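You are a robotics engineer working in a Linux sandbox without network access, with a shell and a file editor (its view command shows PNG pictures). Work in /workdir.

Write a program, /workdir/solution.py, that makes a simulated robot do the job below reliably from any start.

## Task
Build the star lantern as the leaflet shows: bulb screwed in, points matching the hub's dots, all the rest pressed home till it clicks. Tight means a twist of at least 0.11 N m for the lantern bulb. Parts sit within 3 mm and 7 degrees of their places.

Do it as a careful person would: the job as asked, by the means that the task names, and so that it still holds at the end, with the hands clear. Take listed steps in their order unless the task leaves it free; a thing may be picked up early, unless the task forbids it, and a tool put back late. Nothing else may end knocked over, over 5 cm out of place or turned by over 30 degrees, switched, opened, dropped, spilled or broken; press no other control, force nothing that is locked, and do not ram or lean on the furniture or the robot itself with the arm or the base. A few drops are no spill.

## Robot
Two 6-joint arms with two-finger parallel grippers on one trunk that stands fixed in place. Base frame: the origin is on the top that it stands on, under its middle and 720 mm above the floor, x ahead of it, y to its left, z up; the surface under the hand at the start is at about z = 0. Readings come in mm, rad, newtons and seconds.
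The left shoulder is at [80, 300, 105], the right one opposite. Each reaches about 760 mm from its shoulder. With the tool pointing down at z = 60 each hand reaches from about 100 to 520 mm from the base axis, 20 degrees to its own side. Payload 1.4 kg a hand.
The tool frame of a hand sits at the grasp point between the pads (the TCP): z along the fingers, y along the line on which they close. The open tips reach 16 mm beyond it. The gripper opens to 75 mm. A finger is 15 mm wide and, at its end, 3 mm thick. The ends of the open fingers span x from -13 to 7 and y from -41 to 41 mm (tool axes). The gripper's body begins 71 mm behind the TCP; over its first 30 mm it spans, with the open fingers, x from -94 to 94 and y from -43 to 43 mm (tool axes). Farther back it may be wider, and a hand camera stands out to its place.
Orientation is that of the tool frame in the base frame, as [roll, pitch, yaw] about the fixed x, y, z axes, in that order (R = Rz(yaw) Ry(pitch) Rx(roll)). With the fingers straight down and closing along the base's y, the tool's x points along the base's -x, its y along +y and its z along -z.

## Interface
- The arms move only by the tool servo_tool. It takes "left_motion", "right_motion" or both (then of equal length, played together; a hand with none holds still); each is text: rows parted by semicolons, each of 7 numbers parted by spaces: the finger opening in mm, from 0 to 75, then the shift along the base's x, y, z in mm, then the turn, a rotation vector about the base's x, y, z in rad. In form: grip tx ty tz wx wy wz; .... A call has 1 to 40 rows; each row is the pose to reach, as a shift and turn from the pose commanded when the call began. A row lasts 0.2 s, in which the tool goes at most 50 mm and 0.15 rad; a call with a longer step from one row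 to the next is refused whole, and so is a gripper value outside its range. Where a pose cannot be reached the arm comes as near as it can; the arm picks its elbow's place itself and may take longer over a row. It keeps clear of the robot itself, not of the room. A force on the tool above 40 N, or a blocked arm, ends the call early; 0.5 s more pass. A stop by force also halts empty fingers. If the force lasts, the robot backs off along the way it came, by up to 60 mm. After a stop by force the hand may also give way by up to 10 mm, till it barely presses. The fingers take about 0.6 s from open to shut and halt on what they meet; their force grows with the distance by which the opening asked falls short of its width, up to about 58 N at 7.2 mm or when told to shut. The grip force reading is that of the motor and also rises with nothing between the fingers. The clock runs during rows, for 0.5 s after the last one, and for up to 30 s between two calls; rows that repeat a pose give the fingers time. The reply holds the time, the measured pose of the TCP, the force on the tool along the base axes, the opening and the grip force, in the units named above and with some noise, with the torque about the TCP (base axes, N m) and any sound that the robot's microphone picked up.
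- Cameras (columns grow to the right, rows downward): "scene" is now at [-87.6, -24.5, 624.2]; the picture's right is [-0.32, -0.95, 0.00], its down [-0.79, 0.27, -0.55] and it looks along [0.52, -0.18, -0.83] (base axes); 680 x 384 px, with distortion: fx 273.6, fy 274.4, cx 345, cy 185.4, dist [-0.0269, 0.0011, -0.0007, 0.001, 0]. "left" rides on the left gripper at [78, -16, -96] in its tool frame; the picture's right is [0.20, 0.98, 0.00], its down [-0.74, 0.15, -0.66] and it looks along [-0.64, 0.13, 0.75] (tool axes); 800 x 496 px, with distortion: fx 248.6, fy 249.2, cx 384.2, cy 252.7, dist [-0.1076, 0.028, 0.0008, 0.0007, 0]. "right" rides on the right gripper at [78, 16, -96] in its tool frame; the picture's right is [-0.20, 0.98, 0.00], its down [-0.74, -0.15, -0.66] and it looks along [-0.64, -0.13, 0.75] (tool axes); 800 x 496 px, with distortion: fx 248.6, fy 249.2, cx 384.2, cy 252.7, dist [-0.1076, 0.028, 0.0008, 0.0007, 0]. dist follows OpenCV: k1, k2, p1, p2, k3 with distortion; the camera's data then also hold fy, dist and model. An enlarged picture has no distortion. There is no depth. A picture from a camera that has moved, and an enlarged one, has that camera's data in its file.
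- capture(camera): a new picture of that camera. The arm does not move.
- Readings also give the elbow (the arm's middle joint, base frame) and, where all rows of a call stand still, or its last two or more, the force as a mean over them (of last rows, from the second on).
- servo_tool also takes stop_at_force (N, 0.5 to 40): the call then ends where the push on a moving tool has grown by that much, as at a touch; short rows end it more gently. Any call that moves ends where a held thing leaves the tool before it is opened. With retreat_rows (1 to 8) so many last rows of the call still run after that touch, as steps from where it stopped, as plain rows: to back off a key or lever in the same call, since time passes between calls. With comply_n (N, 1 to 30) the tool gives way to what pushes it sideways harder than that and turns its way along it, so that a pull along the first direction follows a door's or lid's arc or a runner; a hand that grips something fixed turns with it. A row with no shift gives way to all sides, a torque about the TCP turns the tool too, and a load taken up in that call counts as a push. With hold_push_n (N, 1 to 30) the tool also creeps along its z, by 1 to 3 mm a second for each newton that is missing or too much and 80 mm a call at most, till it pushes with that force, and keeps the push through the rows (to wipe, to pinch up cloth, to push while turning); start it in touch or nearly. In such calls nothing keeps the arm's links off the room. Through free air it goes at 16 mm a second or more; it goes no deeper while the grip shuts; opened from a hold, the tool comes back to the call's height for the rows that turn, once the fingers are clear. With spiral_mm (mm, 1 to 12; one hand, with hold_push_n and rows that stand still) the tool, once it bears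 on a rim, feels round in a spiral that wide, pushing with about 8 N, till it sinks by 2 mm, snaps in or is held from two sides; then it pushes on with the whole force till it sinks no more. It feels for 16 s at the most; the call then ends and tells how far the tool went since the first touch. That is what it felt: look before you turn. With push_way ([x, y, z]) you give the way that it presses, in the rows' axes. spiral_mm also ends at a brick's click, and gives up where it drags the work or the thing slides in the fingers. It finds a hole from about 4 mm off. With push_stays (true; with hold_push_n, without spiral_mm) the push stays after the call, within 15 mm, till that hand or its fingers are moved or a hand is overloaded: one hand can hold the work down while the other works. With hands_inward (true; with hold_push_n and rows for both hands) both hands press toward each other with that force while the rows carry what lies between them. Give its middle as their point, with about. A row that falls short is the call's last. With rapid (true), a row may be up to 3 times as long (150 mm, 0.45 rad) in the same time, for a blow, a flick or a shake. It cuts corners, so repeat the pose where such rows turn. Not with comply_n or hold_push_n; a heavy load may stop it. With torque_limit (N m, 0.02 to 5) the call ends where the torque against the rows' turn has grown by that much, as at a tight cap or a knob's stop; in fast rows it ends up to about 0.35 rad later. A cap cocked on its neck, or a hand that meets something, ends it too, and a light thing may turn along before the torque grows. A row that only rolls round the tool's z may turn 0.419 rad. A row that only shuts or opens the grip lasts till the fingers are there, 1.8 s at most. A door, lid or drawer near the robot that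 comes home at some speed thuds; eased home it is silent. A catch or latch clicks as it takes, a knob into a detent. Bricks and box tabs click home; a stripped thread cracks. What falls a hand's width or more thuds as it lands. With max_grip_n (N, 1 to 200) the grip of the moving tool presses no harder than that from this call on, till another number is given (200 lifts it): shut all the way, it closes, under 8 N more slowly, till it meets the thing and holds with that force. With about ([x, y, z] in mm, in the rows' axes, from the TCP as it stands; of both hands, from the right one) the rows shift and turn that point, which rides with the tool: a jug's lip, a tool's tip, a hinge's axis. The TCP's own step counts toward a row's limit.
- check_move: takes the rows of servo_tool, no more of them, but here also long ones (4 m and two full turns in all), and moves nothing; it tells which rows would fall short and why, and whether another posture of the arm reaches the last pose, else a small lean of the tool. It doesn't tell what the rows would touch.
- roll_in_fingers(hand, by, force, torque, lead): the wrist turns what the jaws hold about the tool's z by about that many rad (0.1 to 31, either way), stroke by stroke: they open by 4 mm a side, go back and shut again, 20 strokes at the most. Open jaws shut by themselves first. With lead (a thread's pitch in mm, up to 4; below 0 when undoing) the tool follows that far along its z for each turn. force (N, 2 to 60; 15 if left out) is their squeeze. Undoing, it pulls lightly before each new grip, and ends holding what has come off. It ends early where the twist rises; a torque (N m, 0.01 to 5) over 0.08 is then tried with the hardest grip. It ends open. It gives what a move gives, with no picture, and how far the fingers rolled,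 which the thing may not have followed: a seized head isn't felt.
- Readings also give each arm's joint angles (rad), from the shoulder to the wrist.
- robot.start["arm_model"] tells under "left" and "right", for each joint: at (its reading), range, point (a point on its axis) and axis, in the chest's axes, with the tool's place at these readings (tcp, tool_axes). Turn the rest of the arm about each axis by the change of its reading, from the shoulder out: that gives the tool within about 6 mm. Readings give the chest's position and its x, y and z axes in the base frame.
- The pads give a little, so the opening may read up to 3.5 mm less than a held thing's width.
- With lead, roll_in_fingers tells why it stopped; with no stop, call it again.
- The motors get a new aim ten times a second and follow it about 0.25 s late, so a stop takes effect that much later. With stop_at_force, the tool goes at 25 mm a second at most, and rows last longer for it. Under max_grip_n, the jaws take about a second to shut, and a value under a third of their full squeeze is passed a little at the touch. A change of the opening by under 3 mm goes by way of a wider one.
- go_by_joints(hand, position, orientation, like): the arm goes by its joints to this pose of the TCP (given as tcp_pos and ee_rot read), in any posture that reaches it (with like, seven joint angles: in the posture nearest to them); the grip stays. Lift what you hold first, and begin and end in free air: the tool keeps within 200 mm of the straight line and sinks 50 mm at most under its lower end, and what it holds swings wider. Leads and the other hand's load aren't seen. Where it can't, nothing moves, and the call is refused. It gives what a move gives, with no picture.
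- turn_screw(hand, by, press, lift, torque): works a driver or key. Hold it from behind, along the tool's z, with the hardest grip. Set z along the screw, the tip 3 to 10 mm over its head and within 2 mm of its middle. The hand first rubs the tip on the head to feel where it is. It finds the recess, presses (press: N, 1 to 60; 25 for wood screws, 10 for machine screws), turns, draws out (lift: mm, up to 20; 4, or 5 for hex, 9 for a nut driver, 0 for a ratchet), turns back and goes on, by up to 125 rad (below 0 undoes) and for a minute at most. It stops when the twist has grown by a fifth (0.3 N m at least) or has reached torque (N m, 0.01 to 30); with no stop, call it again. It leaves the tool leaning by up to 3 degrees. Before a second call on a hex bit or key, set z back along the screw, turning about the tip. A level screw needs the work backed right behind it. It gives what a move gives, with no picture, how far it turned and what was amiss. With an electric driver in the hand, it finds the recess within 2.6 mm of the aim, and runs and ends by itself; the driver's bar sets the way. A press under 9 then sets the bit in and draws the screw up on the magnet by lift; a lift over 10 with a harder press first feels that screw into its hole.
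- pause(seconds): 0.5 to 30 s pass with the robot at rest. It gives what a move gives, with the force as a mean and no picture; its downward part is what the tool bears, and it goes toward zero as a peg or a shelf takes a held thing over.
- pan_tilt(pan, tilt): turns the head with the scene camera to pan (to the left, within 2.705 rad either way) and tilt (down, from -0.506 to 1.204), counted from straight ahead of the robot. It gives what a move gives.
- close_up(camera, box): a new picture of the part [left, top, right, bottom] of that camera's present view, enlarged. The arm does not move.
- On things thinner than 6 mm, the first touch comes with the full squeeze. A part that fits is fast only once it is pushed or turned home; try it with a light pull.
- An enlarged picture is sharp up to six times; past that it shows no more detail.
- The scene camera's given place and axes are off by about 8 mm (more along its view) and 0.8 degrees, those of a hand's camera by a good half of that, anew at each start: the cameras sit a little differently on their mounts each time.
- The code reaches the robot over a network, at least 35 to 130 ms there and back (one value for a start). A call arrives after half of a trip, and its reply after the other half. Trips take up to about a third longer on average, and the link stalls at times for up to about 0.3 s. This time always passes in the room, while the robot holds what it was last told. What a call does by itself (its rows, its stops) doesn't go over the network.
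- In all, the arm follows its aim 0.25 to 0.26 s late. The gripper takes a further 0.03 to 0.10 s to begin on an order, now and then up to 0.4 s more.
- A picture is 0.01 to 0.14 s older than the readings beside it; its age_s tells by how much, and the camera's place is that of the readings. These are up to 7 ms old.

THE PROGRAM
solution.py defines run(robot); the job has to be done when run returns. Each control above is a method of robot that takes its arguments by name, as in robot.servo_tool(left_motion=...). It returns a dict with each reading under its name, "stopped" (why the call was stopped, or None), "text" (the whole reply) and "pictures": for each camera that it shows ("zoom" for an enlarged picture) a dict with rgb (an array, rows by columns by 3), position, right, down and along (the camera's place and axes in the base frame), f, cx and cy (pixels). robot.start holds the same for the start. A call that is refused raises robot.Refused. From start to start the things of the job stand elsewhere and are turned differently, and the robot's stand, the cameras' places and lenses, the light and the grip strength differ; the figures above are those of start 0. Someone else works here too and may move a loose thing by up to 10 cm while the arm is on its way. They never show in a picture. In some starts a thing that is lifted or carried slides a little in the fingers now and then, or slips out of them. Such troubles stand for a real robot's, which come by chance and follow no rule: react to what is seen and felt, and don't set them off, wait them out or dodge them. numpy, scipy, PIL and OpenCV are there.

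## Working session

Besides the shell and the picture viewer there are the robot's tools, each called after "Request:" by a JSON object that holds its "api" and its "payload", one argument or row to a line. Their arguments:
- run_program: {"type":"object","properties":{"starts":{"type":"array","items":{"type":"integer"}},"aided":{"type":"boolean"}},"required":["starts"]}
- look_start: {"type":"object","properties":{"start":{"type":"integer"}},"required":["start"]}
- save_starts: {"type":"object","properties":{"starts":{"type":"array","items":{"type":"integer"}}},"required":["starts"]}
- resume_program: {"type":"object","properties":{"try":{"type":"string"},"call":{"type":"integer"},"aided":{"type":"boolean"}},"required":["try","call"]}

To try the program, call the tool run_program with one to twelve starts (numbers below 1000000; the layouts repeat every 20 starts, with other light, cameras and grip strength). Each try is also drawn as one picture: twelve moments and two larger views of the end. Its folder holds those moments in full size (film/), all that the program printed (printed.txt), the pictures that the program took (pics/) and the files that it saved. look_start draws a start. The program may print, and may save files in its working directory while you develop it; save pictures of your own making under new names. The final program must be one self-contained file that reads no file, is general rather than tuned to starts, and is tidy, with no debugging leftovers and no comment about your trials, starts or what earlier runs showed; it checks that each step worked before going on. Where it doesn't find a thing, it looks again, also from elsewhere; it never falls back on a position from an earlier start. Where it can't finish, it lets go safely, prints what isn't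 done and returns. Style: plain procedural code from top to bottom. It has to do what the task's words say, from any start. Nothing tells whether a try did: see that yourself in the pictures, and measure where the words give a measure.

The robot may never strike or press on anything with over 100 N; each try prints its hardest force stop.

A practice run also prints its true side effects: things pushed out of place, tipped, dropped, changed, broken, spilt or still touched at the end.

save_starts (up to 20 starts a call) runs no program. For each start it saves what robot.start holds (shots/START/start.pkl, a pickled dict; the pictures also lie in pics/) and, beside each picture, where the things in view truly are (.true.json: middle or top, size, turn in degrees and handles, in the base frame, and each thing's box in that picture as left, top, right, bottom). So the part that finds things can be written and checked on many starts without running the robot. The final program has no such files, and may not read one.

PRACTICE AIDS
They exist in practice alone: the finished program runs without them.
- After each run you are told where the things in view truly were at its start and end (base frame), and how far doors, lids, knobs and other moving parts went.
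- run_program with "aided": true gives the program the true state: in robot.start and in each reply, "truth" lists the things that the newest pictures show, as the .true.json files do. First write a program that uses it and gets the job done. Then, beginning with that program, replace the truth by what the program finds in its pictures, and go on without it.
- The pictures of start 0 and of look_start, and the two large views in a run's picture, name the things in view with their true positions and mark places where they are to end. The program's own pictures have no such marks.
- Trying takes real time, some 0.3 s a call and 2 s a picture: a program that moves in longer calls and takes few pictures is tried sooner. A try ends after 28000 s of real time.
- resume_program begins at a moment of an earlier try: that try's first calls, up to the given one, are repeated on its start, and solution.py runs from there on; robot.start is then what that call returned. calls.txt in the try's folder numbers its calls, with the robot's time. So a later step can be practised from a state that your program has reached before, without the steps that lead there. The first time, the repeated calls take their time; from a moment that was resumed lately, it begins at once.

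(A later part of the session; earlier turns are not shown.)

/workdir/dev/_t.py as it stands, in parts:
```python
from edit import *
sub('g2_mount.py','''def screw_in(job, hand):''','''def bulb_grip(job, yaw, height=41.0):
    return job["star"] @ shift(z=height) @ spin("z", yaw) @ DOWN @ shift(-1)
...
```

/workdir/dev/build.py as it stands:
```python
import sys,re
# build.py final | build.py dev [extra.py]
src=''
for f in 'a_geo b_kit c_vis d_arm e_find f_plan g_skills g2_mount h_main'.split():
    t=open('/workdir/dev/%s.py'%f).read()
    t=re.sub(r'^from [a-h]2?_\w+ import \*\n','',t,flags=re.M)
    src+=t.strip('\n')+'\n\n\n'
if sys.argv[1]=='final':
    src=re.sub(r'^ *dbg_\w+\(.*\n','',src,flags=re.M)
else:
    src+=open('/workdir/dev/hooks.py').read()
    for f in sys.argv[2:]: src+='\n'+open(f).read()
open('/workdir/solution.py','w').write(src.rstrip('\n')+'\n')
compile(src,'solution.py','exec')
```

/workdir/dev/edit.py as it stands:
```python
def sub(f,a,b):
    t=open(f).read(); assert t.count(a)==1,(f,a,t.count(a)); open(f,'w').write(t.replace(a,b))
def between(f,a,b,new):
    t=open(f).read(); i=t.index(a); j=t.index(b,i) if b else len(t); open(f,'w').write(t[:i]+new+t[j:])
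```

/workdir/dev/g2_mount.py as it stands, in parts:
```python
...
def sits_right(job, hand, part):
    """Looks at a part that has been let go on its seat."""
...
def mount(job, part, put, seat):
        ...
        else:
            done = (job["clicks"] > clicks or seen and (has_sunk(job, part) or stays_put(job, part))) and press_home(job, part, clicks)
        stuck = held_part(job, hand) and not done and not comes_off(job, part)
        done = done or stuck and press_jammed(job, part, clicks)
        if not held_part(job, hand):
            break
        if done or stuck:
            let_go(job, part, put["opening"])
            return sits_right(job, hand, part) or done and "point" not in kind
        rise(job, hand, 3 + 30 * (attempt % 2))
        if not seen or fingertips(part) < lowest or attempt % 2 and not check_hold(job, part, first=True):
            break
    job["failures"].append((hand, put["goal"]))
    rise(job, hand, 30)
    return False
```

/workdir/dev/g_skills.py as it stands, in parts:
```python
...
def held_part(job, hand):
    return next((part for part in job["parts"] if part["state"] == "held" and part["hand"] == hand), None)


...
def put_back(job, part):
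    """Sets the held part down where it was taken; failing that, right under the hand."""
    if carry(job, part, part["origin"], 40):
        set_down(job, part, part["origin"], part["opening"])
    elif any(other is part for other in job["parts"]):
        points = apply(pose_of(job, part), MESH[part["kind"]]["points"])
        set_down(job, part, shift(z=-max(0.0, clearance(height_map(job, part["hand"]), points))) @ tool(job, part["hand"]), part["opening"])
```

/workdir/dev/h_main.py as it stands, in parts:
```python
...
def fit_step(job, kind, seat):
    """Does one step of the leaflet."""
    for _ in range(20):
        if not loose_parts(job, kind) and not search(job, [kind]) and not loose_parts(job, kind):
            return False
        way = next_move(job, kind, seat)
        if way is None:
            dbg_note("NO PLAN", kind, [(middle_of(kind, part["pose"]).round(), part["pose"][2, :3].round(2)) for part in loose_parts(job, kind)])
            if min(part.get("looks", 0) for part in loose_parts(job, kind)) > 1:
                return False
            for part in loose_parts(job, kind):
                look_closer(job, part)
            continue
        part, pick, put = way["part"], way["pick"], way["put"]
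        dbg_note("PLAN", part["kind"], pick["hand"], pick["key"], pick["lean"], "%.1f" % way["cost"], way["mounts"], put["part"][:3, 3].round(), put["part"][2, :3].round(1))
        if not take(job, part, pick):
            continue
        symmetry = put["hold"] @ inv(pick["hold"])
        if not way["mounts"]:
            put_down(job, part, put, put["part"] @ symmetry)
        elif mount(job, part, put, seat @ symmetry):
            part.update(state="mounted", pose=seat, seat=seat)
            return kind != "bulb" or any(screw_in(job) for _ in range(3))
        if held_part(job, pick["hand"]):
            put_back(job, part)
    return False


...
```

```bash
cd /workdir/dev; ./r <<'EOF'
from edit import *
sub('g2_mount.py', '''            return sits_right(job, hand, part) or done and "point" not in kind
''', '''            seated = sits_right(job, hand, part) or done and "point" not in kind
            part["state"] = "jammed" if stuck and not seated else "loose"
            return seated
''')
sub('h_main.py', '''        if held_part(job, pick["hand"]):
            put_back(job, part)
    return False
''', '''        if part["state"] == "jammed":
            return False
        if held_part(job, pick["hand"]):
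            put_back(job, part)
    return False
''')
EOF
python3 build.py dev; cat d_arm.py
```

```text
from b_kit import *
from c_vis import *
# ---------------------------------------------------------------- the arms

HANDS = ("left", "right")
MIRROR = {"left": -1, "right": 1}
LOWEST = np.array([-2.0, -1.0, 0.55, -1.535, 0.3, -2.059])
HIGHEST = np.array([2.0, 2.059, 3.0, 1.535, 2.84, 2.059])
UPPER_ARM, FOREARM, WRIST_LINK, ELBOW_BEND = 264.0, 252.24, 74.1, 0.2402
WRIST_TO_TOOL = np.array([44.0, 0.0, 166.2])
STIFFNESS = np.array([80.0, 80.0, 80.0, 10.0, 10.0, 10.0])
FRICTION_LAG = np.array([4.0, 13.0, 8.0, 8.0, 7.5, 5.0]) * 1e-3
DOWN = np.diag([-1.0, 1.0, -1.0, 1.0])


def shoulder(hand):
    return np.array([60.0, -300.0 * MIRROR[hand], 105.1])


def tool_at(hand, q):
    pitch = q[1] + q[2] + q[3]
    bends = np.array([q[1], q[1] + q[2] - ELBOW_BEND, pitch])
    links = np.array([UPPER_ARM, FOREARM, WRIST_LINK])
    q = np.degrees(q)
    return (shift(*shoulder(hand)) @ spin("z", q[0]) @ shift(20 + links @ np.sin(bends), 0, links @ np.cos(bends)) @
            spin("y", math.degrees(pitch)) @ spin("x", MIRROR[hand] * (q[4] - 90)) @ spin("z", MIRROR[hand] * q[5]) @
            shift(*WRIST_TO_TOOL))


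def joints_for(hand, T):
    """The joint angles that put the tool at T (one pose or many); not numbers beyond the arm's length."""
    x, y, z = (T[..., :3, 3] - T[..., :3, :3] @ WRIST_TO_TOOL - shoulder(hand)).T
    swing = np.arctan2(y, x)
    aside = np.cos(swing) * T[..., 1, :3].T - np.sin(swing) * T[..., 0, :3].T
    pitch = np.arctan2(np.cos(swing) * T[..., 0, 2] + np.sin(swing) * T[..., 1, 2], T[..., 2, 2]) % (2 * np.pi)
    out, up = np.hypot(x, y) - 20 - WRIST_LINK * np.sin(pitch), z - WRIST_LINK * np.cos(pitch)
    cosine = (out * out + up * up - UPPER_ARM ** 2 - FOREARM ** 2) / (2 * UPPER_ARM * FOREARM)
    elbow = np.arccos(np.where(np.abs(cosine) <= 1, cosine, np.nan))
    lift = np.arctan2(out, up) - np.arctan2(FOREARM * np.sin(elbow), UPPER_ARM + FOREARM * np.cos(elbow))
    return np.array([swing, lift, elbow + ELBOW_BEND, pitch - lift - elbow - ELBOW_BEND,
                     np.pi / 2 - MIRROR[hand] * np.arcsin(np.clip(aside[2], -1, 1)), MIRROR[hand] * np.arctan2(aside[0], aside[1])]).T


def joint_room(q):
    """How far the nearest joint is from its limit; below 0 where the arm can't get there."""
    return np.fmax(np.minimum(q - LOWEST, HIGHEST - q).min(-1), -1.0)


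def jacobian(hand, q, point):
    """How a point that rides with the tool (tool's frame) shifts, and the tool turns, per rad of each joint."""
    T = tool_at(hand, q)
    columns = []
    for step in np.eye(6) * 1e-5:
        U = tool_at(hand, q + step)
        W = U[:3, :3] @ T[:3, :3].T
        columns.append(np.r_[apply(U, point) - apply(T, point), W[2, 1], W[0, 2], W[1, 0]] / 1e-5)
    return np.array(columns).T


# ---------------------------------------------------------------- calibration
# One vector holds what differs from the readings: for each arm its joints' offsets, their sag under weight and its
# camera's seat; the scene camera's seat; and the hub's x, y and yaw. Every sight of the hub refines it.

OFFSET = {"left": slice(0, 6), "right": slice(16, 22)}
SAG = {"left": slice(6, 10), "right": slice(22, 26)}
SEAT = {"left": slice(10, 16), "right": slice(26, 32), "scene": slice(32, 38)}
HUB_PLACE = slice(38, 41)


def first_doubts():
    arm = np.r_[np.radians([1.5, 2, 2, 3, 3, 3]), np.radians([1, 1, 1.5, 1.5]), 5, 5, 6, np.radians([0.5] * 3)]
    return np.diag(np.r_[arm, arm, 6, 6, 10, np.radians([0.7] * 3), 30, 30, 0.1] ** 2)


def joint_errors(hand, q, cal):
    _, lift, elbow, wrist, side, _ = q.T
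    forearm, pitch = np.sin(lift + elbow - ELBOW_BEND), np.sin(lift + elbow + wrist)
    levers = np.array([np.sin(lift) + 0.7 * forearm + 0.3 * pitch, forearm + 0.4 * pitch, pitch, -np.cos(side)]).T
    return cal[OFFSET[hand]] + (cal[SAG[hand]] * levers) @ np.eye(6)[1:5]


def true_tool(hand, q, cal):
    return tool_at(hand, q + joint_errors(hand, q, cal))


def true_joints(hand, T, cal):
    """The readings at which the tool truly is at T."""
    q = joints_for(hand, T)
    return q - joint_errors(hand, q - cal[OFFSET[hand]], cal)


def hub_pose(cal):
    x, y, yaw = cal[HUB_PLACE]
    return shift(x, y, BOARD_TOP) @ spin("z", math.degrees(yaw))


def camera_pose(view, cal):
    seat = frame(cal[SEAT[view["camera"]]][:3], cal[SEAT[view["camera"]]][3:])
    if view["camera"] == "scene":
        return view["given"] @ seat
    return true_tool(view["camera"], view["joints"], cal) @ view["mount"] @ seat


def learn(job, view, expected, seen, known, play):
    """Refines the calibration by a pose that was seen in a view. expected gives that pose for a calibration, known is
    the picture's information, and play tells whether the joints' backlash lies in between."""
    def miss(cal):
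        off = inv(seen) @ expected(cal)
        return np.r_[off[:3, 3], turn_of(off)]

    cal = job["cal"]
    for _ in range(2):
        here = miss(cal)
        J = np.array([(miss(cal + step) - here) / 1e-5 for step in np.eye(len(cal)) * 1e-5]).T
        noise = np.linalg.inv(known + spread(50, 30)) + np.linalg.inv(spread(0.3, 0.1))
        if play:
            noise += J[:, OFFSET[view["camera"]]] @ J[:, OFFSET[view["camera"]]].T * 0.003 ** 2
        gain = job["doubts"] @ J.T @ np.linalg.inv(J @ job["doubts"] @ J.T + noise)
        cal = job["cal"] - gain @ (here + J @ (job["cal"] - cal))
    job["cal"], job["doubts"] = cal, job["doubts"] - gain @ J @ job["doubts"]
    view["pose"] = camera_pose(view, cal)


def learn_from_hub(job, view, seen, known):
    learn(job, view, lambda cal: inv(camera_pose(view, cal)) @ hub_pose(cal), seen, known, view["camera"] != "scene")


# ---------------------------------------------------------------- moving

def read_pose(reading, hand):
    T = shift(*reading[hand + "_tcp_pos"])
    T[:3, :3] = Rotation.from_euler("xyz", reading[hand + "_ee_rot"]).as_matrix()
    return T


def joints(job, hand):
    return joints_for(hand, read_pose(job["reading"], hand))


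def tool(job, hand):
    return true_tool(hand, joints(job, hand), job["cal"])


def gap(job, hand):
    return job["reading"][hand + "_finger_gap"]


def listen(job, reply):
    job["clicks"] += any(line.startswith("heard") and ("snap" in line or "click" in line) for line in reply["text"].splitlines())
    dbg_reading(job, reply)
    return reply


def take_reading(job, reading):
    job["reading"] = listen(job, reading)
    return reading


def play_rows(job, hand, aims, grip=None, **options):
    """Commands a row of joint aims, and tells whether it ran to its end. The commanded pose is kept as its lead over
    the readings."""
    arm = job[hand]
    grips = np.broadcast_to(np.clip(arm["grip"] if grip is None else grip, 0, 75), len(aims))
    before = joints(job, hand)
    origin = tool_at(hand, before + arm["lead"])
    rows = []
    for aim, opening in zip(aims, grips):
        T = tool_at(hand, aim)
        rows.append(" ".join("%.4f" % v for v in (opening, *(T[:3, 3] - origin[:3, 3]), *turn_of(T @ inv(origin)))))
    try:
        reading = take_reading(job, job["robot"].servo_tool(**{hand + "_motion": ";".join(rows)}, **options))
    except job["robot"].Refused:
        dbg_note("REFUSED", rows)
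        return False
    whole = not reading["stopped"] and "out of reach" not in reading["text"]
    arm["grip"] = float(grips[-1])
    arm["lead"] = aims[-1] - joints(job, hand) if whole else np.zeros(6)
    return whole


def play_path(job, hand, aims, grip=None):
    """Commands any number of joint aims, in calls that turn the tool by less than half a turn."""
    poses = [tool_at(hand, q) for q in aims]
    turn = sum(norm(turn_of(b @ inv(a))) for a, b in zip(poses, poses[1:]))
    pieces = np.array_split(aims, math.ceil(len(aims) / (40 if turn < 2.7 else 20)))
    return all(play_rows(job, hand, piece, grip) for piece in pieces)


def glide(job, hand, path, grip=None, mm=45.0, rad=0.13, ease=True):
    """Moves through free air along a path of joint angles, each joint led by what its friction holds it back."""
    arm = job[hand]
    start = joints(job, hand)
    fine = np.vstack([np.linspace(a, b, 2 + int(np.abs(b - a).max() / 0.02))[1:] for a, b in zip([start, *path], path)])
    leads, lead, last = [], np.clip(arm["lead"], -1.3 * FRICTION_LAG, 1.3 * FRICTION_LAG), start
    for q in fine:
        lead = np.where(np.abs(q - last) > 2e-4 + 0.04 * np.abs(q - last).max(), np.sign(q - last) * FRICTION_LAG, lead)
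        leads.append(lead)
        last = q
    aims = np.vstack([start + arm["lead"], fine + leads])
    poses = np.array([tool_at(hand, q) for q in aims])
    turns = np.arccos(np.clip((np.einsum("ijk,ijk->i", poses[1:, :3, :3], poses[:-1, :3, :3]) - 1) / 2, -1, 1))
    paces = [np.linalg.norm(np.diff(poses[:, :3, 3], axis=0), axis=1) / mm, turns / rad, np.abs(np.diff(aims, axis=0)).max(1) / 0.16]
    clock = np.r_[0, np.cumsum(np.max(paces, 0) + 1e-9)]
    ticks = np.linspace(0, clock[-1], 1 + math.ceil(clock[-1]))[1:]
    if ease and clock[-1] > 0.5:
        ticks = np.r_[ticks[:-1], clock[-1] - 0.25 * ticks[0], clock[-1]]
    if not play_path(job, hand, np.array([np.interp(ticks, clock, aims[:, j]) for j in range(6)]).T, grip):
        return False
    went = joints(job, hand) - start
    trust = np.where(np.abs(went) > 0.06, 0.6, 0.2 * (np.abs(went) > 0.003))
    arm["lead"] = np.clip(arm["lead"] + trust * (leads[-1] - arm["lead"]), -2.5 * FRICTION_LAG, 2.5 * FRICTION_LAG)
    return True


def line_to(job, hand, T):
    """Joint angles along the straight way from the tool's true pose to T; None if the arm can't follow it."""
    now = tool(job, hand)
    way, turn = T[:3, 3] - now[:3, 3], turn_of(T @ inv(now))
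    path = [true_joints(hand, shift(*way * k) @ turned(now, turn * k, now[:3, 3]), job["cal"])
            for k in np.linspace(0, 1, 2 + int(norm(way) / 15 + norm(turn) / 0.1))[1:]]
    return path if min(map(joint_room, path)) > min(0.01, joint_room(joints(job, hand)) - 0.01) else None


def bear_on(job, hand, steps, point):
    """Moves in touch with the work. Each step gives the tool's pose, the force that a point of it (tool's frame) is to
    put on the work, and the rows that it takes. The soft joints are led by the torque of that force."""
    aims, last = [joints(job, hand) + job[hand]["lead"]], joints(job, hand)
    lag = np.clip(job[hand]["lead"], -FRICTION_LAG, FRICTION_LAG)
    for T, force, rows in steps:
        q = true_joints(hand, T, job["cal"])
        if joint_room(q) < 0.005:
            return False
        lag = np.where(np.abs(q - last) > 0.001, np.sign(q - last) * FRICTION_LAG, lag)
        aim = q + lag + jacobian(hand, q, point)[:3].T @ force / 1000 / STIFFNESS
        step = inv(tool_at(hand, aims[-1])) @ tool_at(hand, aim)
        aims += list(np.linspace(aims[-1], aim, 1 + max(rows, math.ceil(norm(step[:3, 3]) / 35), math.ceil(norm(turn_of(step)) / 0.125)))[1:])
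        last = q
    return play_path(job, hand, np.array(aims[1:]))


def set_grip(job, hand, opening, **options):
    return any(play_rows(job, hand, [joints(job, hand) + job[hand]["lead"]], opening, **options) for _ in range(3))


# ---------------------------------------------------------------- looking

def given_pose(picture):
    pose = np.eye(4)
    pose[:3] = np.c_[picture["right"], picture["down"], picture["along"], picture["position"]]
    return frame(pose[:3, 3], turn_of(pose))


def camera_now(job, camera):
    """A view without a picture: where the camera is at present."""
    view = dict(camera=camera, given=job["scene_pose"])
    if camera != "scene":
        view.update(joints=joints(job, camera), mount=job[camera]["mount"])
    view["pose"] = camera_pose(view, job["cal"])
    return view


def enlarge(job, camera, low, high):
    """A view of this box of the camera's picture, at most six times enlarged; taken again if the arm was still swaying."""
    size = np.array(job["robot"].start["pictures"][camera]["rgb"].shape[1::-1])
    low, high = np.maximum(low, 0), np.minimum(high, size)
    if (high - low < 8).any():
        return None
    half = np.maximum(high - low, size / 6) / 2
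    middle = np.clip((low + high) / 2, half, size - half)
    box = [int(v) for v in (*np.ceil(middle - half), *np.floor(middle + half))]
    for _ in range(4):
        picture = listen(job, job["robot"].close_up(camera=camera, box=box))["pictures"]["zoom"]
        if camera == "scene":
            job["scene_pose"] = given_pose(picture)
        if camera == "scene" or math.dist(picture["position"], (read_pose(job["reading"], camera) @ job[camera]["mount"])[:3, 3]) < 2.2:
            break
        dbg_skip(picture)
        take_reading(job, job["robot"].pause(seconds=0.8))
    view = dict(camera_now(job, camera), **make_view(picture))
    dbg_view(job, view, picture)
    return view


def look(job, camera, points, margin):
    """An enlarged view that holds the points (base frame) with a margin in mm; None if they are out of sight."""
    lens = job["robot"].start["pictures"][camera]
    local = apply(inv(camera_now(job, camera)["pose"]), np.reshape(points, (-1, 3)))
    local = local[local[:, 2] > 15]
    if not len(local):
        return None
    flat = local[:, :2] / local[:, 2:]
    flat = np.vstack([flat + s * margin / local[:, 2:] for s in (-1, 1)])
    r2 = np.minimum((flat ** 2).sum(1, keepdims=True), 3)
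    place = flat * (1 + lens["dist"][0] * r2 + lens["dist"][1] * r2 ** 2) * lens["f"] + [lens["cx"], lens["cy"]]
    return enlarge(job, camera, place.min(0), place.max(0))


def scene_view(job, place, width):
    """Turns the head to a place and takes a view that is about so many mm wide there."""
    lens = job["robot"].start["pictures"]["scene"]
    x, y, z = sight = np.asarray(place, float) - [lens["position"][0], 0, lens["position"][2]]
    take_reading(job, job["robot"].pan_tilt(pan=math.atan2(y, x), tilt=min(1.2, math.atan2(-z, math.hypot(x, y)))))
    half = np.array([0.5, 0.283]) * lens["f"] * width / norm(sight)
    return enlarge(job, "scene", [lens["cx"], lens["cy"]] - half, [lens["cx"], lens["cy"]] + half)
```

Request:
{"api": "run_program", "payload": {
  "starts": [9,14,17,26,21,36,40,43,45,51,55,62],
  "aided": true
}}

```text
start 9: the program ran to its end; ended at 771 s after 606 calls; force stops 0; side effects: none; picture: runs/023_start9/film.png
truly, at the start (base frame, mm): red star point middle [456.0, 237.0, 13.0], turned 18.0 degrees; yellow star point middle [484.0, -69.0, 22.0], turned -114.0 degrees; yellow star point middle [249.0, -228.0, 22.0], turned 154.0 degrees; green star point middle [326.0, 158.0, 22.0], turned -4.0 degrees; green star point middle [240.0, -1.0, 22.0], turned 15.0 degrees; lantern bulb middle [496.0, -145.0, 26.0], turned 36.0 degrees; short battery middle [366.0, -603.0, 15.0], turned -131.0 degrees; short battery middle [309.0, -329.0, 24.0], turned -162.0 degrees; locking ring middle [419.0, -349.0, 19.0], turned -160.0 degrees; lantern dome middle [405.0, -530.0, 39.0], turned -90.0 degrees; tassel middle [205.0, -408.0, 10.0], turned 105.0 degrees; tassel middle [427.0, -619.0, 9.0], turned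 -48.0 degrees; hanging loop middle [276.0, -530.0, 30.0], turned -90.0 degrees; lantern hub middle [377.0, -200.0, 19.0], turned -90.0 degrees; black project board middle [385.0, -200.0, 15.0], turned -90.0 degrees; small yellow t-shirt middle [656.0, -121.0, 32.0], its own corners (two of the hem, then the upper outer ends) [[577.0, -125.0, 1.0], [649.0, -117.0, 1.0], [705.0, -219.0, 1.0], [601.0, -44.0, 1.0]], the middle of its top edge [740.0, -144.0, 5.0], 21% lying open
truly, at the end (base frame, mm): red star point middle [463.0, -202.0, 22.0], turned -91.0 degrees; yellow star point middle [407.0, -125.0, 22.0], turned -18.0 degrees; yellow star point middle [408.0, -275.0, 22.0], turned -162.0 degrees; green star point middle [319.0, -246.0, 22.0], turned 125.0 degrees; green star point middle [319.0, -154.0, 22.0], turned 54.0 degrees; locking ring middle [384.0, -200.0, 32.0], turned -162.0 degrees; lantern dome middle [384.0, -200.0, 55.0], turned -45.0 degrees; tassel middle [268.0, -116.0, 22.0], turned 52.0 degrees; tassel middle [266.0, -283.0, 22.0], turned 124.0 degrees; hanging loop middle [509.0, -203.0, 30.0], turned -93.0 degrees; lantern hub middle [378.0, -200.0, 19.0], turned -90.0 degrees; black project board middle [385.0, -200.0, 15.0], turned -90.0 degrees
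The lantern is built.

start 14: the program ran to its end; ended at 594 s after 441 calls; force stops 0; side effects: none; picture: runs/023_start14/film.png
truly, at the start (base frame, mm): red star point middle [490.0, 445.0, 22.0], turned -153.0 degrees; yellow star point middle [406.0, 313.0, 22.0], turned -179.0 degrees; yellow star point middle [373.0, 550.0, 18.0], turned 179.0 degrees; green star point middle [260.0, 297.0, 22.0], turned -37.0 degrees; green star point middle [162.0, 303.0, 19.0], turned 177.0 degrees; lantern bulb middle [272.0, -184.0, 26.0], turned 11.0 degrees; short battery middle [334.0, -149.0, 24.0], turned -148.0 degrees; short battery middle [236.0, -302.0, 15.0], turned 115.0 degrees; locking ring middle [355.0, -65.0, 19.0], turned -90.0 degrees; lantern dome middle [436.0, -228.0, 39.0], turned 26.0 degrees; tassel middle [118.0, 121.0, 9.0], turned -23.0 degrees; tassel middle [109.0, -28.0, 9.0], turned -60.0 degrees; hanging loop middle [226.0, -180.0, 30.0], turned -90.0 degrees; lantern hub middle [327.0, 150.0, 19.0], turned -90.0 degrees; black project board middle [335.0, 150.0, 15.0], turned -90.0 degrees; small yellow t-shirt middle [606.0, 229.0, 32.0], its own corners (two of the hem, then the upper outer ends) [[527.0, 225.0, 1.0], [599.0, 233.0, 1.0], [655.0, 131.0, 1.0], [551.0, 306.0, 1.0]], the middle of its top edge [690.0, 206.0, 5.0], 21% lying open
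truly, at the end (base frame, mm): red star point middle [412.0, 150.0, 22.0], turned -90.0 degrees; yellow star point middle [357.0, 225.0, 22.0], turned -17.0 degrees; yellow star point middle [358.0, 75.0, 22.0], turned -161.0 degrees; green star point middle [268.0, 197.0, 22.0], turned 54.0 degrees; green star point middle [161.0, 303.0, 18.0], turned 176.0 degrees; lantern bulb middle [333.0, 150.0, 34.0], turned 134.0 degrees; short battery middle [333.0, 132.0, 30.0], turned -64.0 degrees; short battery middle [333.0, 168.0, 30.0], turned -79.0 degrees; locking ring middle [355.0, -65.0, 19.0], turned -90.0 degrees; lantern dome middle [436.0, -228.0, 39.0], turned 26.0 degrees; tassel middle [118.0, 121.0, 9.0], turned -23.0 degrees; star lantern leaflet middle [603.0, -160.0, 133.0], turned -90.0 degrees; lantern hub middle [327.0, 150.0, 19.0], turned -90.0 degrees; black project board middle [335.0, 150.0, 15.0], turned -90.0 degrees
FAILED green point
Not done: still to be fitted: green point, ring, dome, tassel, tassel, loop

start 17: the program ran to its end; ended at 777 s after 591 calls; force stops 0; side effects: none; picture: runs/023_start17/film.png
truly, at the start (base frame, mm): red star point middle [531.0, 190.0, 20.0], turned -156.0 degrees; yellow star point middle [384.0, 241.0, 13.0], turned -105.0 degrees; yellow star point middle [223.0, -64.0, 22.0], turned 76.0 degrees; green star point middle [210.0, 38.0, 18.0], turned 173.0 degrees; green star point middle [348.0, -38.0, 22.0], turned -134.0 degrees; lantern bulb middle [466.0, -453.0, 26.0], turned 38.0 degrees; short battery middle [493.0, -348.0, 24.0], turned 37.0 degrees; short battery middle [251.0, -418.0, 24.0], turned 2.0 degrees; locking ring middle [230.0, -253.0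, 19.0], turned 54.0 degrees; lantern dome middle [444.0, -615.0, 35.0], turned 70.0 degrees; tassel middle [186.0, -478.0, 9.0], turned -173.0 degrees; tassel middle [329.0, -507.0, 18.0], turned 19.0 degrees; hanging loop middle [276.0, -530.0, 30.0], turned -90.0 degrees; lantern hub middle [377.0, -200.0, 19.0], turned -90.0 degrees; black project board middle [385.0, -200.0, 15.0], turned -90.0 degrees
truly, at the end (base frame, mm): red star point middle [463.0, -199.0, 22.0], turned -89.0 degrees; yellow star point middle [408.0, -275.0, 22.0], turned -162.0 degrees; yellow star point middle [408.0, -125.0, 22.0], turned -18.0 degrees; green star point middle [320.0, -247.0, 22.0], turned 127.0 degrees; green star point middle [319.0, -155.0, 22.0], turned 55.0 degrees; locking ring middle [384.0, -200.0, 32.0], turned 99.0 degrees; lantern dome middle [384.0, -200.0, 55.0], turned 111.0 degrees; tassel middle [267.0, -117.0, 22.0], turned 53.0 degrees; tassel middle [268.0, -285.0, 22.0], turned 126.0 degrees; hanging loop middle [510.0, -198.0, 30.0], turned -90.0 degrees; lantern hub middle [378.0, -200.0, 19.0], turned -90.0 degrees; black project board middle [386.0, -200.0, 15.0], turned -90.0 degrees
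The lantern is built.

start 26: the program ran to its end; ended at 774 s after 621 calls; force stops 0; side effects: none; picture: runs/023_start26/film.png
truly, at the start (base frame, mm): red star point middle [498.0, 20.0, 22.0], turned 150.0 degrees; yellow star point middle [234.0, -89.0, 22.0], turned -132.0 degrees; yellow star point middle [639.0, 120.0, 13.0], turned 61.0 degrees; green star point middle [424.0, 206.0, 18.0], turned 153.0 degrees; green star point middle [382.0, -69.0, 22.0], turned 130.0 degrees; lantern bulb middle [520.0, -61.0, 26.0], turned -4.0 degrees; short battery middle [288.0, -272.0, 24.0], turned -161.0 degrees; short battery middle [318.0, -517.0, 24.0], turned 31.0 degrees; locking ring middle [435.0, -497.0, 19.0], turned 21.0 degrees; lantern dome middle [205.0, -376.0, 36.0], turned 33.0 degrees; tassel middle [500.0, -211.0, 18.0], turned 21.0 degrees; tassel middle [207.0, -283.0, 10.0], turned 105.0 degrees; hanging loop middle [276.0, -530.0, 30.0], turned -90.0 degrees; lantern hub middle [377.0, -200.0, 19.0], turned -90.0 degrees; black project board middle [385.0, -200.0, 15.0], turned -90.0 degrees; small yellow t-shirt middle [656.0, -121.0, 32.0], its own corners (two of the hem, then the upper outer ends) [[577.0, -125.0, 1.0], [649.0, -117.0, 1.0], [705.0, -219.0, 1.0], [601.0, -44.0, 1.0]], the middle of its top edge [740.0, -144.0, 5.0], 21% lying open
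truly, at the end (base frame, mm): red star point middle [462.0, -200.0, 22.0], turned -89.0 degrees; yellow star point middle [406.0, -125.0, 22.0], turned -17.0 degrees; yellow star point middle [709.0, 100.0, 13.0], turned 78.0 degrees; green star point middle [425.0, 207.0, 17.0], turned 153.0 degrees; green star point middle [287.0, 18.0, 22.0], turned 60.0 degrees; lantern bulb middle [383.0, -200.0, 34.0], turned -1.0 degrees; short battery middle [383.0, -182.0, 30.0], turned -76.0 degrees; short battery middle [383.0, -219.0, 30.0], turned -65.0 degrees; locking ring middle [435.0, -497.0, 19.0], turned 21.0 degrees; lantern dome middle [204.0, -376.0, 36.0], turned 32.0 degrees; tassel middle [387.0, -376.0, 18.0], turned 102.0 degrees; tassel middle [207.0, -283.0, 10.0], turned 105.0 degrees; hanging loop middle [276.0, -530.0, 30.0], turned -90.0 degrees; lantern hub middle [377.0, -200.0, 19.0], turned -90.0 degrees; black project board middle [385.0, -200.0, 15.0], turned -90.0 degrees
FAILED yellow point
Not done: still to be fitted: yellow point, green point, green point, ring, dome, tassel, tassel, loop

start 21: the program ran to its end; ended at 852 s after 645 calls; force stops 0; side effects: none; picture: runs/023_start21/film.png
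truly, at the start (base frame, mm): red star point middle [177.0, -148.0, 13.0], turned 89.0 degrees; yellow star point middle [481.0, 27.0, 22.0], turned 26.0 degrees; yellow star point middle [322.0, 155.0, 22.0], turned -70.0 degrees; green star point middle [521.0, 226.0, 13.0], turned -170.0 degrees; green star point middle [346.0, -55.0, 22.0], turned 111.0 degrees; lantern bulb middle [174.0, -371.0, 17.0], turned 81.0 degrees; short battery middle [534.0, -451.0, 24.0], turned 40.0 degrees; short battery middle [510.0, -484.0, 24.0], turned -13.0 degrees; locking ring middle [438.0, -350.0, 19.0], turned -49.0 degrees; lantern dome middle [452.0, -595.0, 37.0], turned -121.0 degrees; tassel middle [197.0, -233.0, 9.0], turned -148.0 degrees; tassel middle [265.0, -234.0, 18.0], turned -15.0 degrees; hanging loop middle [276.0, -530.0, 30.0], turned -90.0 degrees; lantern hub middle [377.0, -200.0, 19.0], turned -90.0 degrees; black project board middle [385.0, -200.0, 15.0], turned -90.0 degrees
truly, at the end (base frame, mm): red star point middle [463.0, -198.0, 22.0], turned -88.0 degrees; yellow star point middle [409.0, -274.0, 22.0], turned -161.0 degrees; yellow star point middle [408.0, -124.0, 22.0], turned -18.0 degrees; green star point middle [321.0, -247.0, 22.0], turned 127.0 degrees; green star point middle [319.0, -154.0, 22.0], turned 55.0 degrees; locking ring middle [384.0, -200.0, 32.0], turned -4.0 degrees; lantern dome middle [384.0, -200.0, 55.0], turned -17.0 degrees; tassel middle [269.0, -286.0, 22.0], turned 127.0 degrees; tassel middle [267.0, -117.0, 22.0], turned 54.0 degrees; hanging loop middle [510.0, -197.0, 30.0], turned -90.0 degrees; lantern hub middle [378.0, -200.0, 19.0], turned -89.0 degrees
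The lantern is built.

start 36: the program ran to its end; ended at 856 s after 669 calls; force stops 0; side effects: none; picture: runs/023_start36/film.png
truly, at the start (base frame, mm): red star point middle [565.0, 149.0, 19.0], turned -74.0 degrees; yellow star point middle [461.0, 25.0, 22.0], turned 96.0 degrees; yellow star point middle [244.0, 173.0, 22.0], turned -31.0 degrees; green star point middle [524.0, 257.0, 22.0], turned 103.0 degrees; green star point middle [138.0, -15.0, 13.0], turned -97.0 degrees; lantern bulb middle [234.0, -173.0, 26.0], turned -14.0 degrees; short battery middle [460.0, -499.0, 6.0], turned -180.0 degrees; short battery middle [344.0, -430.0, 24.0], turned -161.0 degrees; locking ring middle [411.0, -284.0, 19.0], turned 180.0 degrees; lantern dome middle [275.0, -270.0, 39.0], turned -66.0 degrees; tassel middle [182.0, -48.0, 9.0], turned 149.0 degrees; tassel middle [404.0, -515.0, 12.0], turned -2.0 degrees; hanging loop middle [276.0, -430.0, 30.0], turned -90.0 degrees; lantern hub middle [377.0, -100.0, 19.0], turned -90.0 degrees; black project board middle [385.0, -100.0, 15.0], turned -90.0 degrees; small yellow t-shirt middle [656.0, -21.0, 32.0], its own corners (two of the hem, then the upper outer ends) [[577.0, -25.0, 1.0], [649.0, -17.0, 1.0], [705.0, -119.0, 1.0], [601.0, 56.0, 1.0]], the middle of its top edge [740.0, -44.0, 5.0], 21% lying open
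truly, at the end (base frame, mm): red star point middle [463.0, -100.0, 22.0], turned -89.0 degrees; yellow star point middle [407.0, -25.0, 22.0], turned -18.0 degrees; yellow star point middle [408.0, -175.0, 22.0], turned -162.0 degrees; green star point middle [319.0, -55.0, 22.0], turned 56.0 degrees; green star point middle [319.0, -147.0, 22.0], turned 127.0 degrees; locking ring middle [383.0, -100.0, 32.0], turned 179.0 degrees; lantern dome middle [383.0, -100.0, 55.0], turned 67.0 degrees; tassel middle [266.0, -17.0, 22.0], turned 53.0 degrees; tassel middle [268.0, -185.0, 22.0], turned 126.0 degrees; hanging loop middle [509.0, -99.0, 30.0], turned -89.0 degrees
The lantern is built.

start 40: the program ran to its end; ended at 936 s after 712 calls; force stops 0; side effects: none; picture: runs/023_start40/film.png
truly, at the start (base frame, mm): red star point middle [623.0, 161.0, 13.0], turned -161.0 degrees; yellow star point middle [144.0, 110.0, 13.0], turned 43.0 degrees; yellow star point middle [451.0, 117.0, 22.0], turned 61.0 degrees; green star point middle [371.0, 329.0, 13.0], turned -138.0 degrees; green star point middle [325.0, 197.0, 22.0], turned 50.0 degrees; lantern bulb middle [436.0, -18.0, 26.0], turned 175.0 degrees; short battery middle [448.0, -325.0, 24.0], turned 150.0 degrees; short battery middle [347.0, -466.0, 24.0], turned -100.0 degrees; locking ring middle [347.0, -243.0, 19.0], turned 107.0 degrees; lantern dome middle [157.0, -464.0, 30.0], turned 166.0 degrees; tassel middle [179.0, -253.0, 9.0], turned 22.0 degrees; tassel middle [263.0, -297.0, 18.0], turned 13.0 degrees; hanging loop middle [276.0, -430.0, 30.0], turned -90.0 degrees; lantern hub middle [377.0, -100.0, 19.0], turned -90.0 degrees; black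 project board middle [385.0, -100.0, 15.0], turned -90.0 degrees; star lantern leaflet middle [653.0, -410.0, 133.0], turned -90.0 degrees
truly, at the end (base frame, mm): red star point middle [462.0, -99.0, 22.0], turned -88.0 degrees; yellow star point middle [407.0, -25.0, 22.0], turned -18.0 degrees; yellow star point middle [407.0, -175.0, 22.0], turned -162.0 degrees; green star point middle [320.0, -148.0, 22.0], turned 128.0 degrees; green star point middle [318.0, -55.0, 22.0], turned 56.0 degrees; lantern bulb middle [383.0, -100.0, 34.0], turned 34.0 degrees; locking ring middle [383.0, -100.0, 32.0], turned 108.0 degrees; lantern dome middle [383.0, -100.0, 55.0], turned -58.0 degrees; tassel middle [265.0, -19.0, 22.0], turned 56.0 degrees; tassel middle [268.0, -187.0, 22.0], turned 127.0 degrees; hanging loop middle [508.0, -98.0, 30.0], turned -89.0 degrees
The lantern is built.

start 43: the program ran to its end; ended at 783 s after 609 calls; force stops 0; side effects: none; picture: runs/023_start43/film.png
truly, at the start (base frame, mm): red star point middle [477.0, 24.0, 22.0], turned -78.0 degrees; yellow star point middle [503.0, -298.0, 22.0], turned 175.0 degrees; yellow star point middle [266.0, 144.0, 22.0], turned 77.0 degrees; green star point middle [448.0, 236.0, 13.0], turned -16.0 degrees; green star point middle [282.0, -64.0, 22.0], turned 113.0 degrees; lantern bulb middle [194.0, -306.0, 17.0], turned 11.0 degrees; short battery middle [329.0, -541.0, 24.0], turned -18.0 degrees; short battery middle [217.0, -473.0, 15.0], turned -98.0 degrees; locking ring middle [222.0, -203.0, 19.0], turned -94.0 degrees; lantern dome middle [404.0, -411.0, 39.0], turned 84.0 degrees; tassel middle [359.0, -335.0, 18.0], turned 80.0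 degrees; tassel middle [190.0, -537.0, 9.0], turned -127.0 degrees; hanging loop middle [276.0, -530.0, 30.0], turned -90.0 degrees; lantern hub middle [377.0, -200.0, 19.0], turned -90.0 degrees; black project board middle [385.0, -200.0, 15.0], turned -90.0 degrees; small yellow t-shirt middle [656.0, -121.0, 32.0], its own corners (two of the hem, then the upper outer ends) [[577.0, -125.0, 1.0], [649.0, -117.0, 1.0], [705.0, -219.0, 1.0], [601.0, -44.0, 1.0]], the middle of its top edge [740.0, -144.0, 5.0], 21% lying open
truly, at the end (base frame, mm): red star point middle [463.0, -201.0, 22.0], turned -91.0 degrees; yellow star point middle [408.0, -125.0, 22.0], turned -18.0 degrees; yellow star point middle [408.0, -275.0, 22.0], turned -162.0 degrees; green star point middle [321.0, -248.0, 22.0], turned 128.0 degrees; green star point middle [319.0, -154.0, 22.0], turned 55.0 degrees; locking ring middle [384.0, -200.0, 32.0], turned -107.0 degrees; lantern dome middle [384.0, -200.0, 55.0], turned -158.0 degrees; tassel middle [267.0, -117.0, 22.0], turned 54.0 degrees; tassel middle [269.0, -286.0, 22.0], turned 124.0 degrees; hanging loop middle [510.0, -202.0, 30.0], turned -92.0 degrees; lantern hub middle [378.0, -200.0, 19.0], turned -90.0 degrees; black project board middle [386.0, -200.0, 15.0], turned -90.0 degrees
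The lantern is built.

start 45: the program ran to its end; ended at 916 s after 657 calls; force stops 0; side effects: none; picture: runs/023_start45/film.png
truly, at the start (base frame, mm): red star point middle [556.0, 67.0, 20.0], turned -69.0 degrees; yellow star point middle [245.0, -43.0, 22.0], turned 152.0 degrees; yellow star point middle [162.0, 116.0, 13.0], turned -64.0 degrees; green star point middle [432.0, 138.0, 22.0], turned -149.0 degrees; green star point middle [141.0, -176.0, 13.0], turned -119.0 degrees; lantern bulb middle [423.0, -64.0, 26.0], turned 18.0 degrees; short battery middle [155.0, -469.0, 15.0], turned 166.0 degrees; short battery middle [253.0, -416.0, 24.0], turned -29.0 degrees; locking ring middle [387.0, -443.0, 19.0], turned -10.0 degrees; lantern dome middle [383.0, -594.0, 37.0], turned -39.0 degrees; tassel middle [278.0, -163.0, 18.0], turned -11.0 degrees; tassel middle [170.0, -389.0, 9.0], turned -116.0 degrees; hanging loop middle [276.0, -530.0, 30.0], turned -90.0 degrees
truly, at the end (base frame, mm): red star point middle [463.0, -200.0, 22.0], turned -89.0 degrees; yellow star point middle [407.0, -275.0, 22.0], turned -163.0 degrees; yellow star point middle [407.0, -125.0, 22.0], turned -18.0 degrees; green star point middle [320.0, -247.0, 22.0], turned 127.0 degrees; green star point middle [318.0, -155.0, 22.0], turned 56.0 degrees; locking ring middle [383.0, -200.0, 32.0], turned -9.0 degrees; lantern dome middle [383.0, -200.0, 55.0], turned 7.0 degrees; tassel middle [268.0, -286.0, 22.0], turned 126.0 degrees; tassel middle [265.0, -119.0, 22.0], turned 56.0 degrees; hanging loop middle [509.0, -199.0, 30.0], turned -90.0 degrees; lantern hub middle [377.0, -200.0, 19.0], turned -90.0 degrees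; black project board middle [385.0, -200.0, 15.0], turned -90.0 degrees
The lantern is built.

start 51: the program ran to its end; ended at 999 s after 731 calls; force stops 0; side effects: none; picture: runs/023_start51/film.png
truly, at the start (base frame, mm): red star point middle [450.0, 236.0, 22.0], turned 121.0 degrees; yellow star point middle [459.0, 59.0, 22.0], turned 5.0 degrees; yellow star point middle [320.0, 297.0, 18.0], turned 80.0 degrees; green star point middle [137.0, 154.0, 13.0], turned -10.0 degrees; green star point middle [94.0, -112.0, 13.0], turned -161.0 degrees; lantern bulb middle [247.0, -506.0, 17.0], turned 4.0 degrees; short battery middle [497.0, -181.0, 24.0], turned 39.0 degrees; short battery middle [480.0, -209.0, 24.0], turned -94.0 degrees; locking ring middle [405.0, -315.0, 19.0], turned -90.0 degrees; lantern dome middle [201.0, -343.0, 36.0], turned -149.0 degrees; tassel middle [195.0, -236.0, 12.0], turned -155.0 degrees; tassel middle [262.0, -57.0, 18.0], turned 32.0 degrees; hanging loop middle [276.0, -430.0, 30.0], turned -90.0 degrees; lantern hub middle [377.0, -100.0, 19.0], turned -90.0 degrees; black project board middle [385.0, -100.0, 15.0], turned -90.0 degrees; star lantern leaflet middle [653.0, -410.0, 133.0], turned -90.0 degrees
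truly, at the end (base frame, mm): red star point middle [463.0, -99.0, 22.0], turned -89.0 degrees; yellow star point middle [408.0, -24.0, 22.0], turned -18.0 degrees; yellow star point middle [408.0, -175.0, 22.0], turned -163.0 degrees; green star point middle [319.0, -54.0, 22.0], turned 55.0 degrees; green star point middle [320.0, -147.0, 22.0], turned 127.0 degrees; locking ring middle [384.0, -100.0, 32.0], turned -90.0 degrees; lantern dome middle [384.0, -100.0, 55.0], turned 105.0 degrees; tassel middle [268.0, -185.0, 22.0], turned 125.0 degrees; tassel middle [267.0, -17.0, 22.0], turned 53.0 degrees; hanging loop middle [510.0, -99.0, 30.0], turned -90.0 degrees
The lantern is built.

start 55: the program ran to its end; ended at 855 s after 616 calls; force stops 0; side effects: none; picture: runs/023_start55/film.png
truly, at the start (base frame, mm): red star point middle [393.0, 290.0, 20.0], turned 2.0 degrees; yellow star point middle [514.0, 319.0, 13.0], turned 108.0 degrees; yellow star point middle [187.0, -33.0, 15.0], turned 118.0 degrees; green star point middle [194.0, 144.0, 16.0], turned 145.0 degrees; green star point middle [571.0, 177.0, 16.0], turned -3.0 degrees; lantern bulb middle [338.0, -185.0, 26.0], turned -26.0 degrees; short battery middle [505.0, -33.0, 24.0], turned 171.0 degrees; short battery middle [216.0, -242.0, 15.0], turned -107.0 degrees; locking ring middle [405.0, -315.0, 19.0], turned -90.0 degrees; lantern dome middle [499.0, -211.0, 39.0], turned 3.0 degrees; tassel middle [225.0, -202.0, 17.0], turned 91.0 degrees; tassel middle [351.0, -524.0, 9.0], turned 29.0 degrees; hanging loop middle [276.0, -430.0, 30.0], turned -90.0 degrees; lantern hub middle [377.0, -100.0, 19.0], turned -90.0 degrees; black project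 board middle [385.0, -100.0, 15.0], turned -90.0 degrees; star lantern leaflet middle [653.0, -410.0, 133.0], turned -90.0 degrees
truly, at the end (base frame, mm): red star point middle [463.0, -99.0, 22.0], turned -89.0 degrees; yellow star point middle [407.0, -175.0, 22.0], turned -163.0 degrees; yellow star point middle [408.0, -25.0, 22.0], turned -18.0 degrees; green star point middle [319.0, -55.0, 22.0], turned 55.0 degrees; green star point middle [319.0, -147.0, 22.0], turned 126.0 degrees; short battery middle [384.0, -82.0, 30.0], turned -15.0 degrees; locking ring middle [384.0, -100.0, 32.0], turned -90.0 degrees; lantern dome middle [384.0, -100.0, 55.0], turned 3.0 degrees; tassel middle [267.0, -17.0, 22.0], turned 53.0 degrees; tassel middle [267.0, -184.0, 22.0], turned 126.0 degrees; hanging loop middle [510.0, -99.0, 30.0], turned -90.0 degrees
The lantern is built.

start 62: the program ran to its end; ended at 767 s after 545 calls; force stops 0; side effects: none; picture: runs/023_start62/film.png
truly, at the start (base frame, mm): red star point middle [300.0, 347.0, 22.0], turned 154.0 degrees; yellow star point middle [282.0, 523.0, 22.0], turned 103.0 degrees; yellow star point middle [205.0, 252.0, 22.0], turned -92.0 degrees; green star point middle [404.0, 552.0, 17.0], turned -76.0 degrees; green star point middle [124.0, 140.0, 13.0], turned -35.0 degrees; lantern bulb middle [451.0, 224.0, 26.0], turned 91.0 degrees; short battery middle [390.0, -13.0, 24.0], turned -36.0 degrees; short battery middle [451.0, 112.0, 24.0], turned -131.0 degrees; locking ring middle [364.0, -118.0, 19.0], turned 92.0 degrees; lantern dome middle [415.0, -252.0, 36.0], turned 156.0 degrees; tassel middle [310.0, -43.0, 18.0], turned 90.0 degrees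; tassel middle [136.0, -218.0, 9.0], turned -62.0 degrees; hanging loop middle [226.0, -180.0, 30.0], turned -90.0 degrees; lantern hub middle [327.0, 150.0, 19.0], turned -90.0 degrees; black project board middle [335.0, 150.0, 15.0], turned -90.0 degrees; small yellow t-shirt middle [606.0, 229.0, 32.0], its own corners (two of the hem, then the upper outer ends) [[527.0, 225.0, 1.0], [599.0, 233.0, 1.0], [655.0, 131.0, 1.0], [551.0, 306.0, 1.0]], the middle of its top edge [690.0, 206.0, 5.0], 21% lying open
truly, at the end (base frame, mm): red star point middle [413.0, 151.0, 22.0], turned -89.0 degrees; yellow star point middle [357.0, 225.0, 22.0], turned -17.0 degrees; yellow star point middle [357.0, 75.0, 22.0], turned -162.0 degrees; green star point middle [269.0, 103.0, 22.0], turned 125.0 degrees; green star point middle [269.0, 196.0, 22.0], turned 55.0 degrees; lantern bulb middle [333.0, 149.0, 34.0], turned 19.0 degrees; short battery middle [333.0, 168.0, 30.0], turned -3.0 degrees; short battery middle [333.0, 131.0, 30.0], turned -91.0 degrees; locking ring middle [333.0, 149.0, 32.0], turned 73.0 degrees; lantern dome middle [333.0, 149.0, 55.0], turned -53.0 degrees; tassel middle [217.0, 233.0, 22.0], turned 54.0 degrees; tassel middle [216.0, 67.0, 22.0], turned 125.0 degrees; hanging loop middle [459.0, 152.0, 30.0], turned -89.0 degrees; star lantern leaflet middle [609.0, -164.0, 133.0], turned -90.0 degrees; lantern hub middle [328.0, 149.0, 19.0], turned -90.0 degrees; black project board middle [335.0, 150.0, 15.0], turned -90.0 degrees
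The lantern is built.
```

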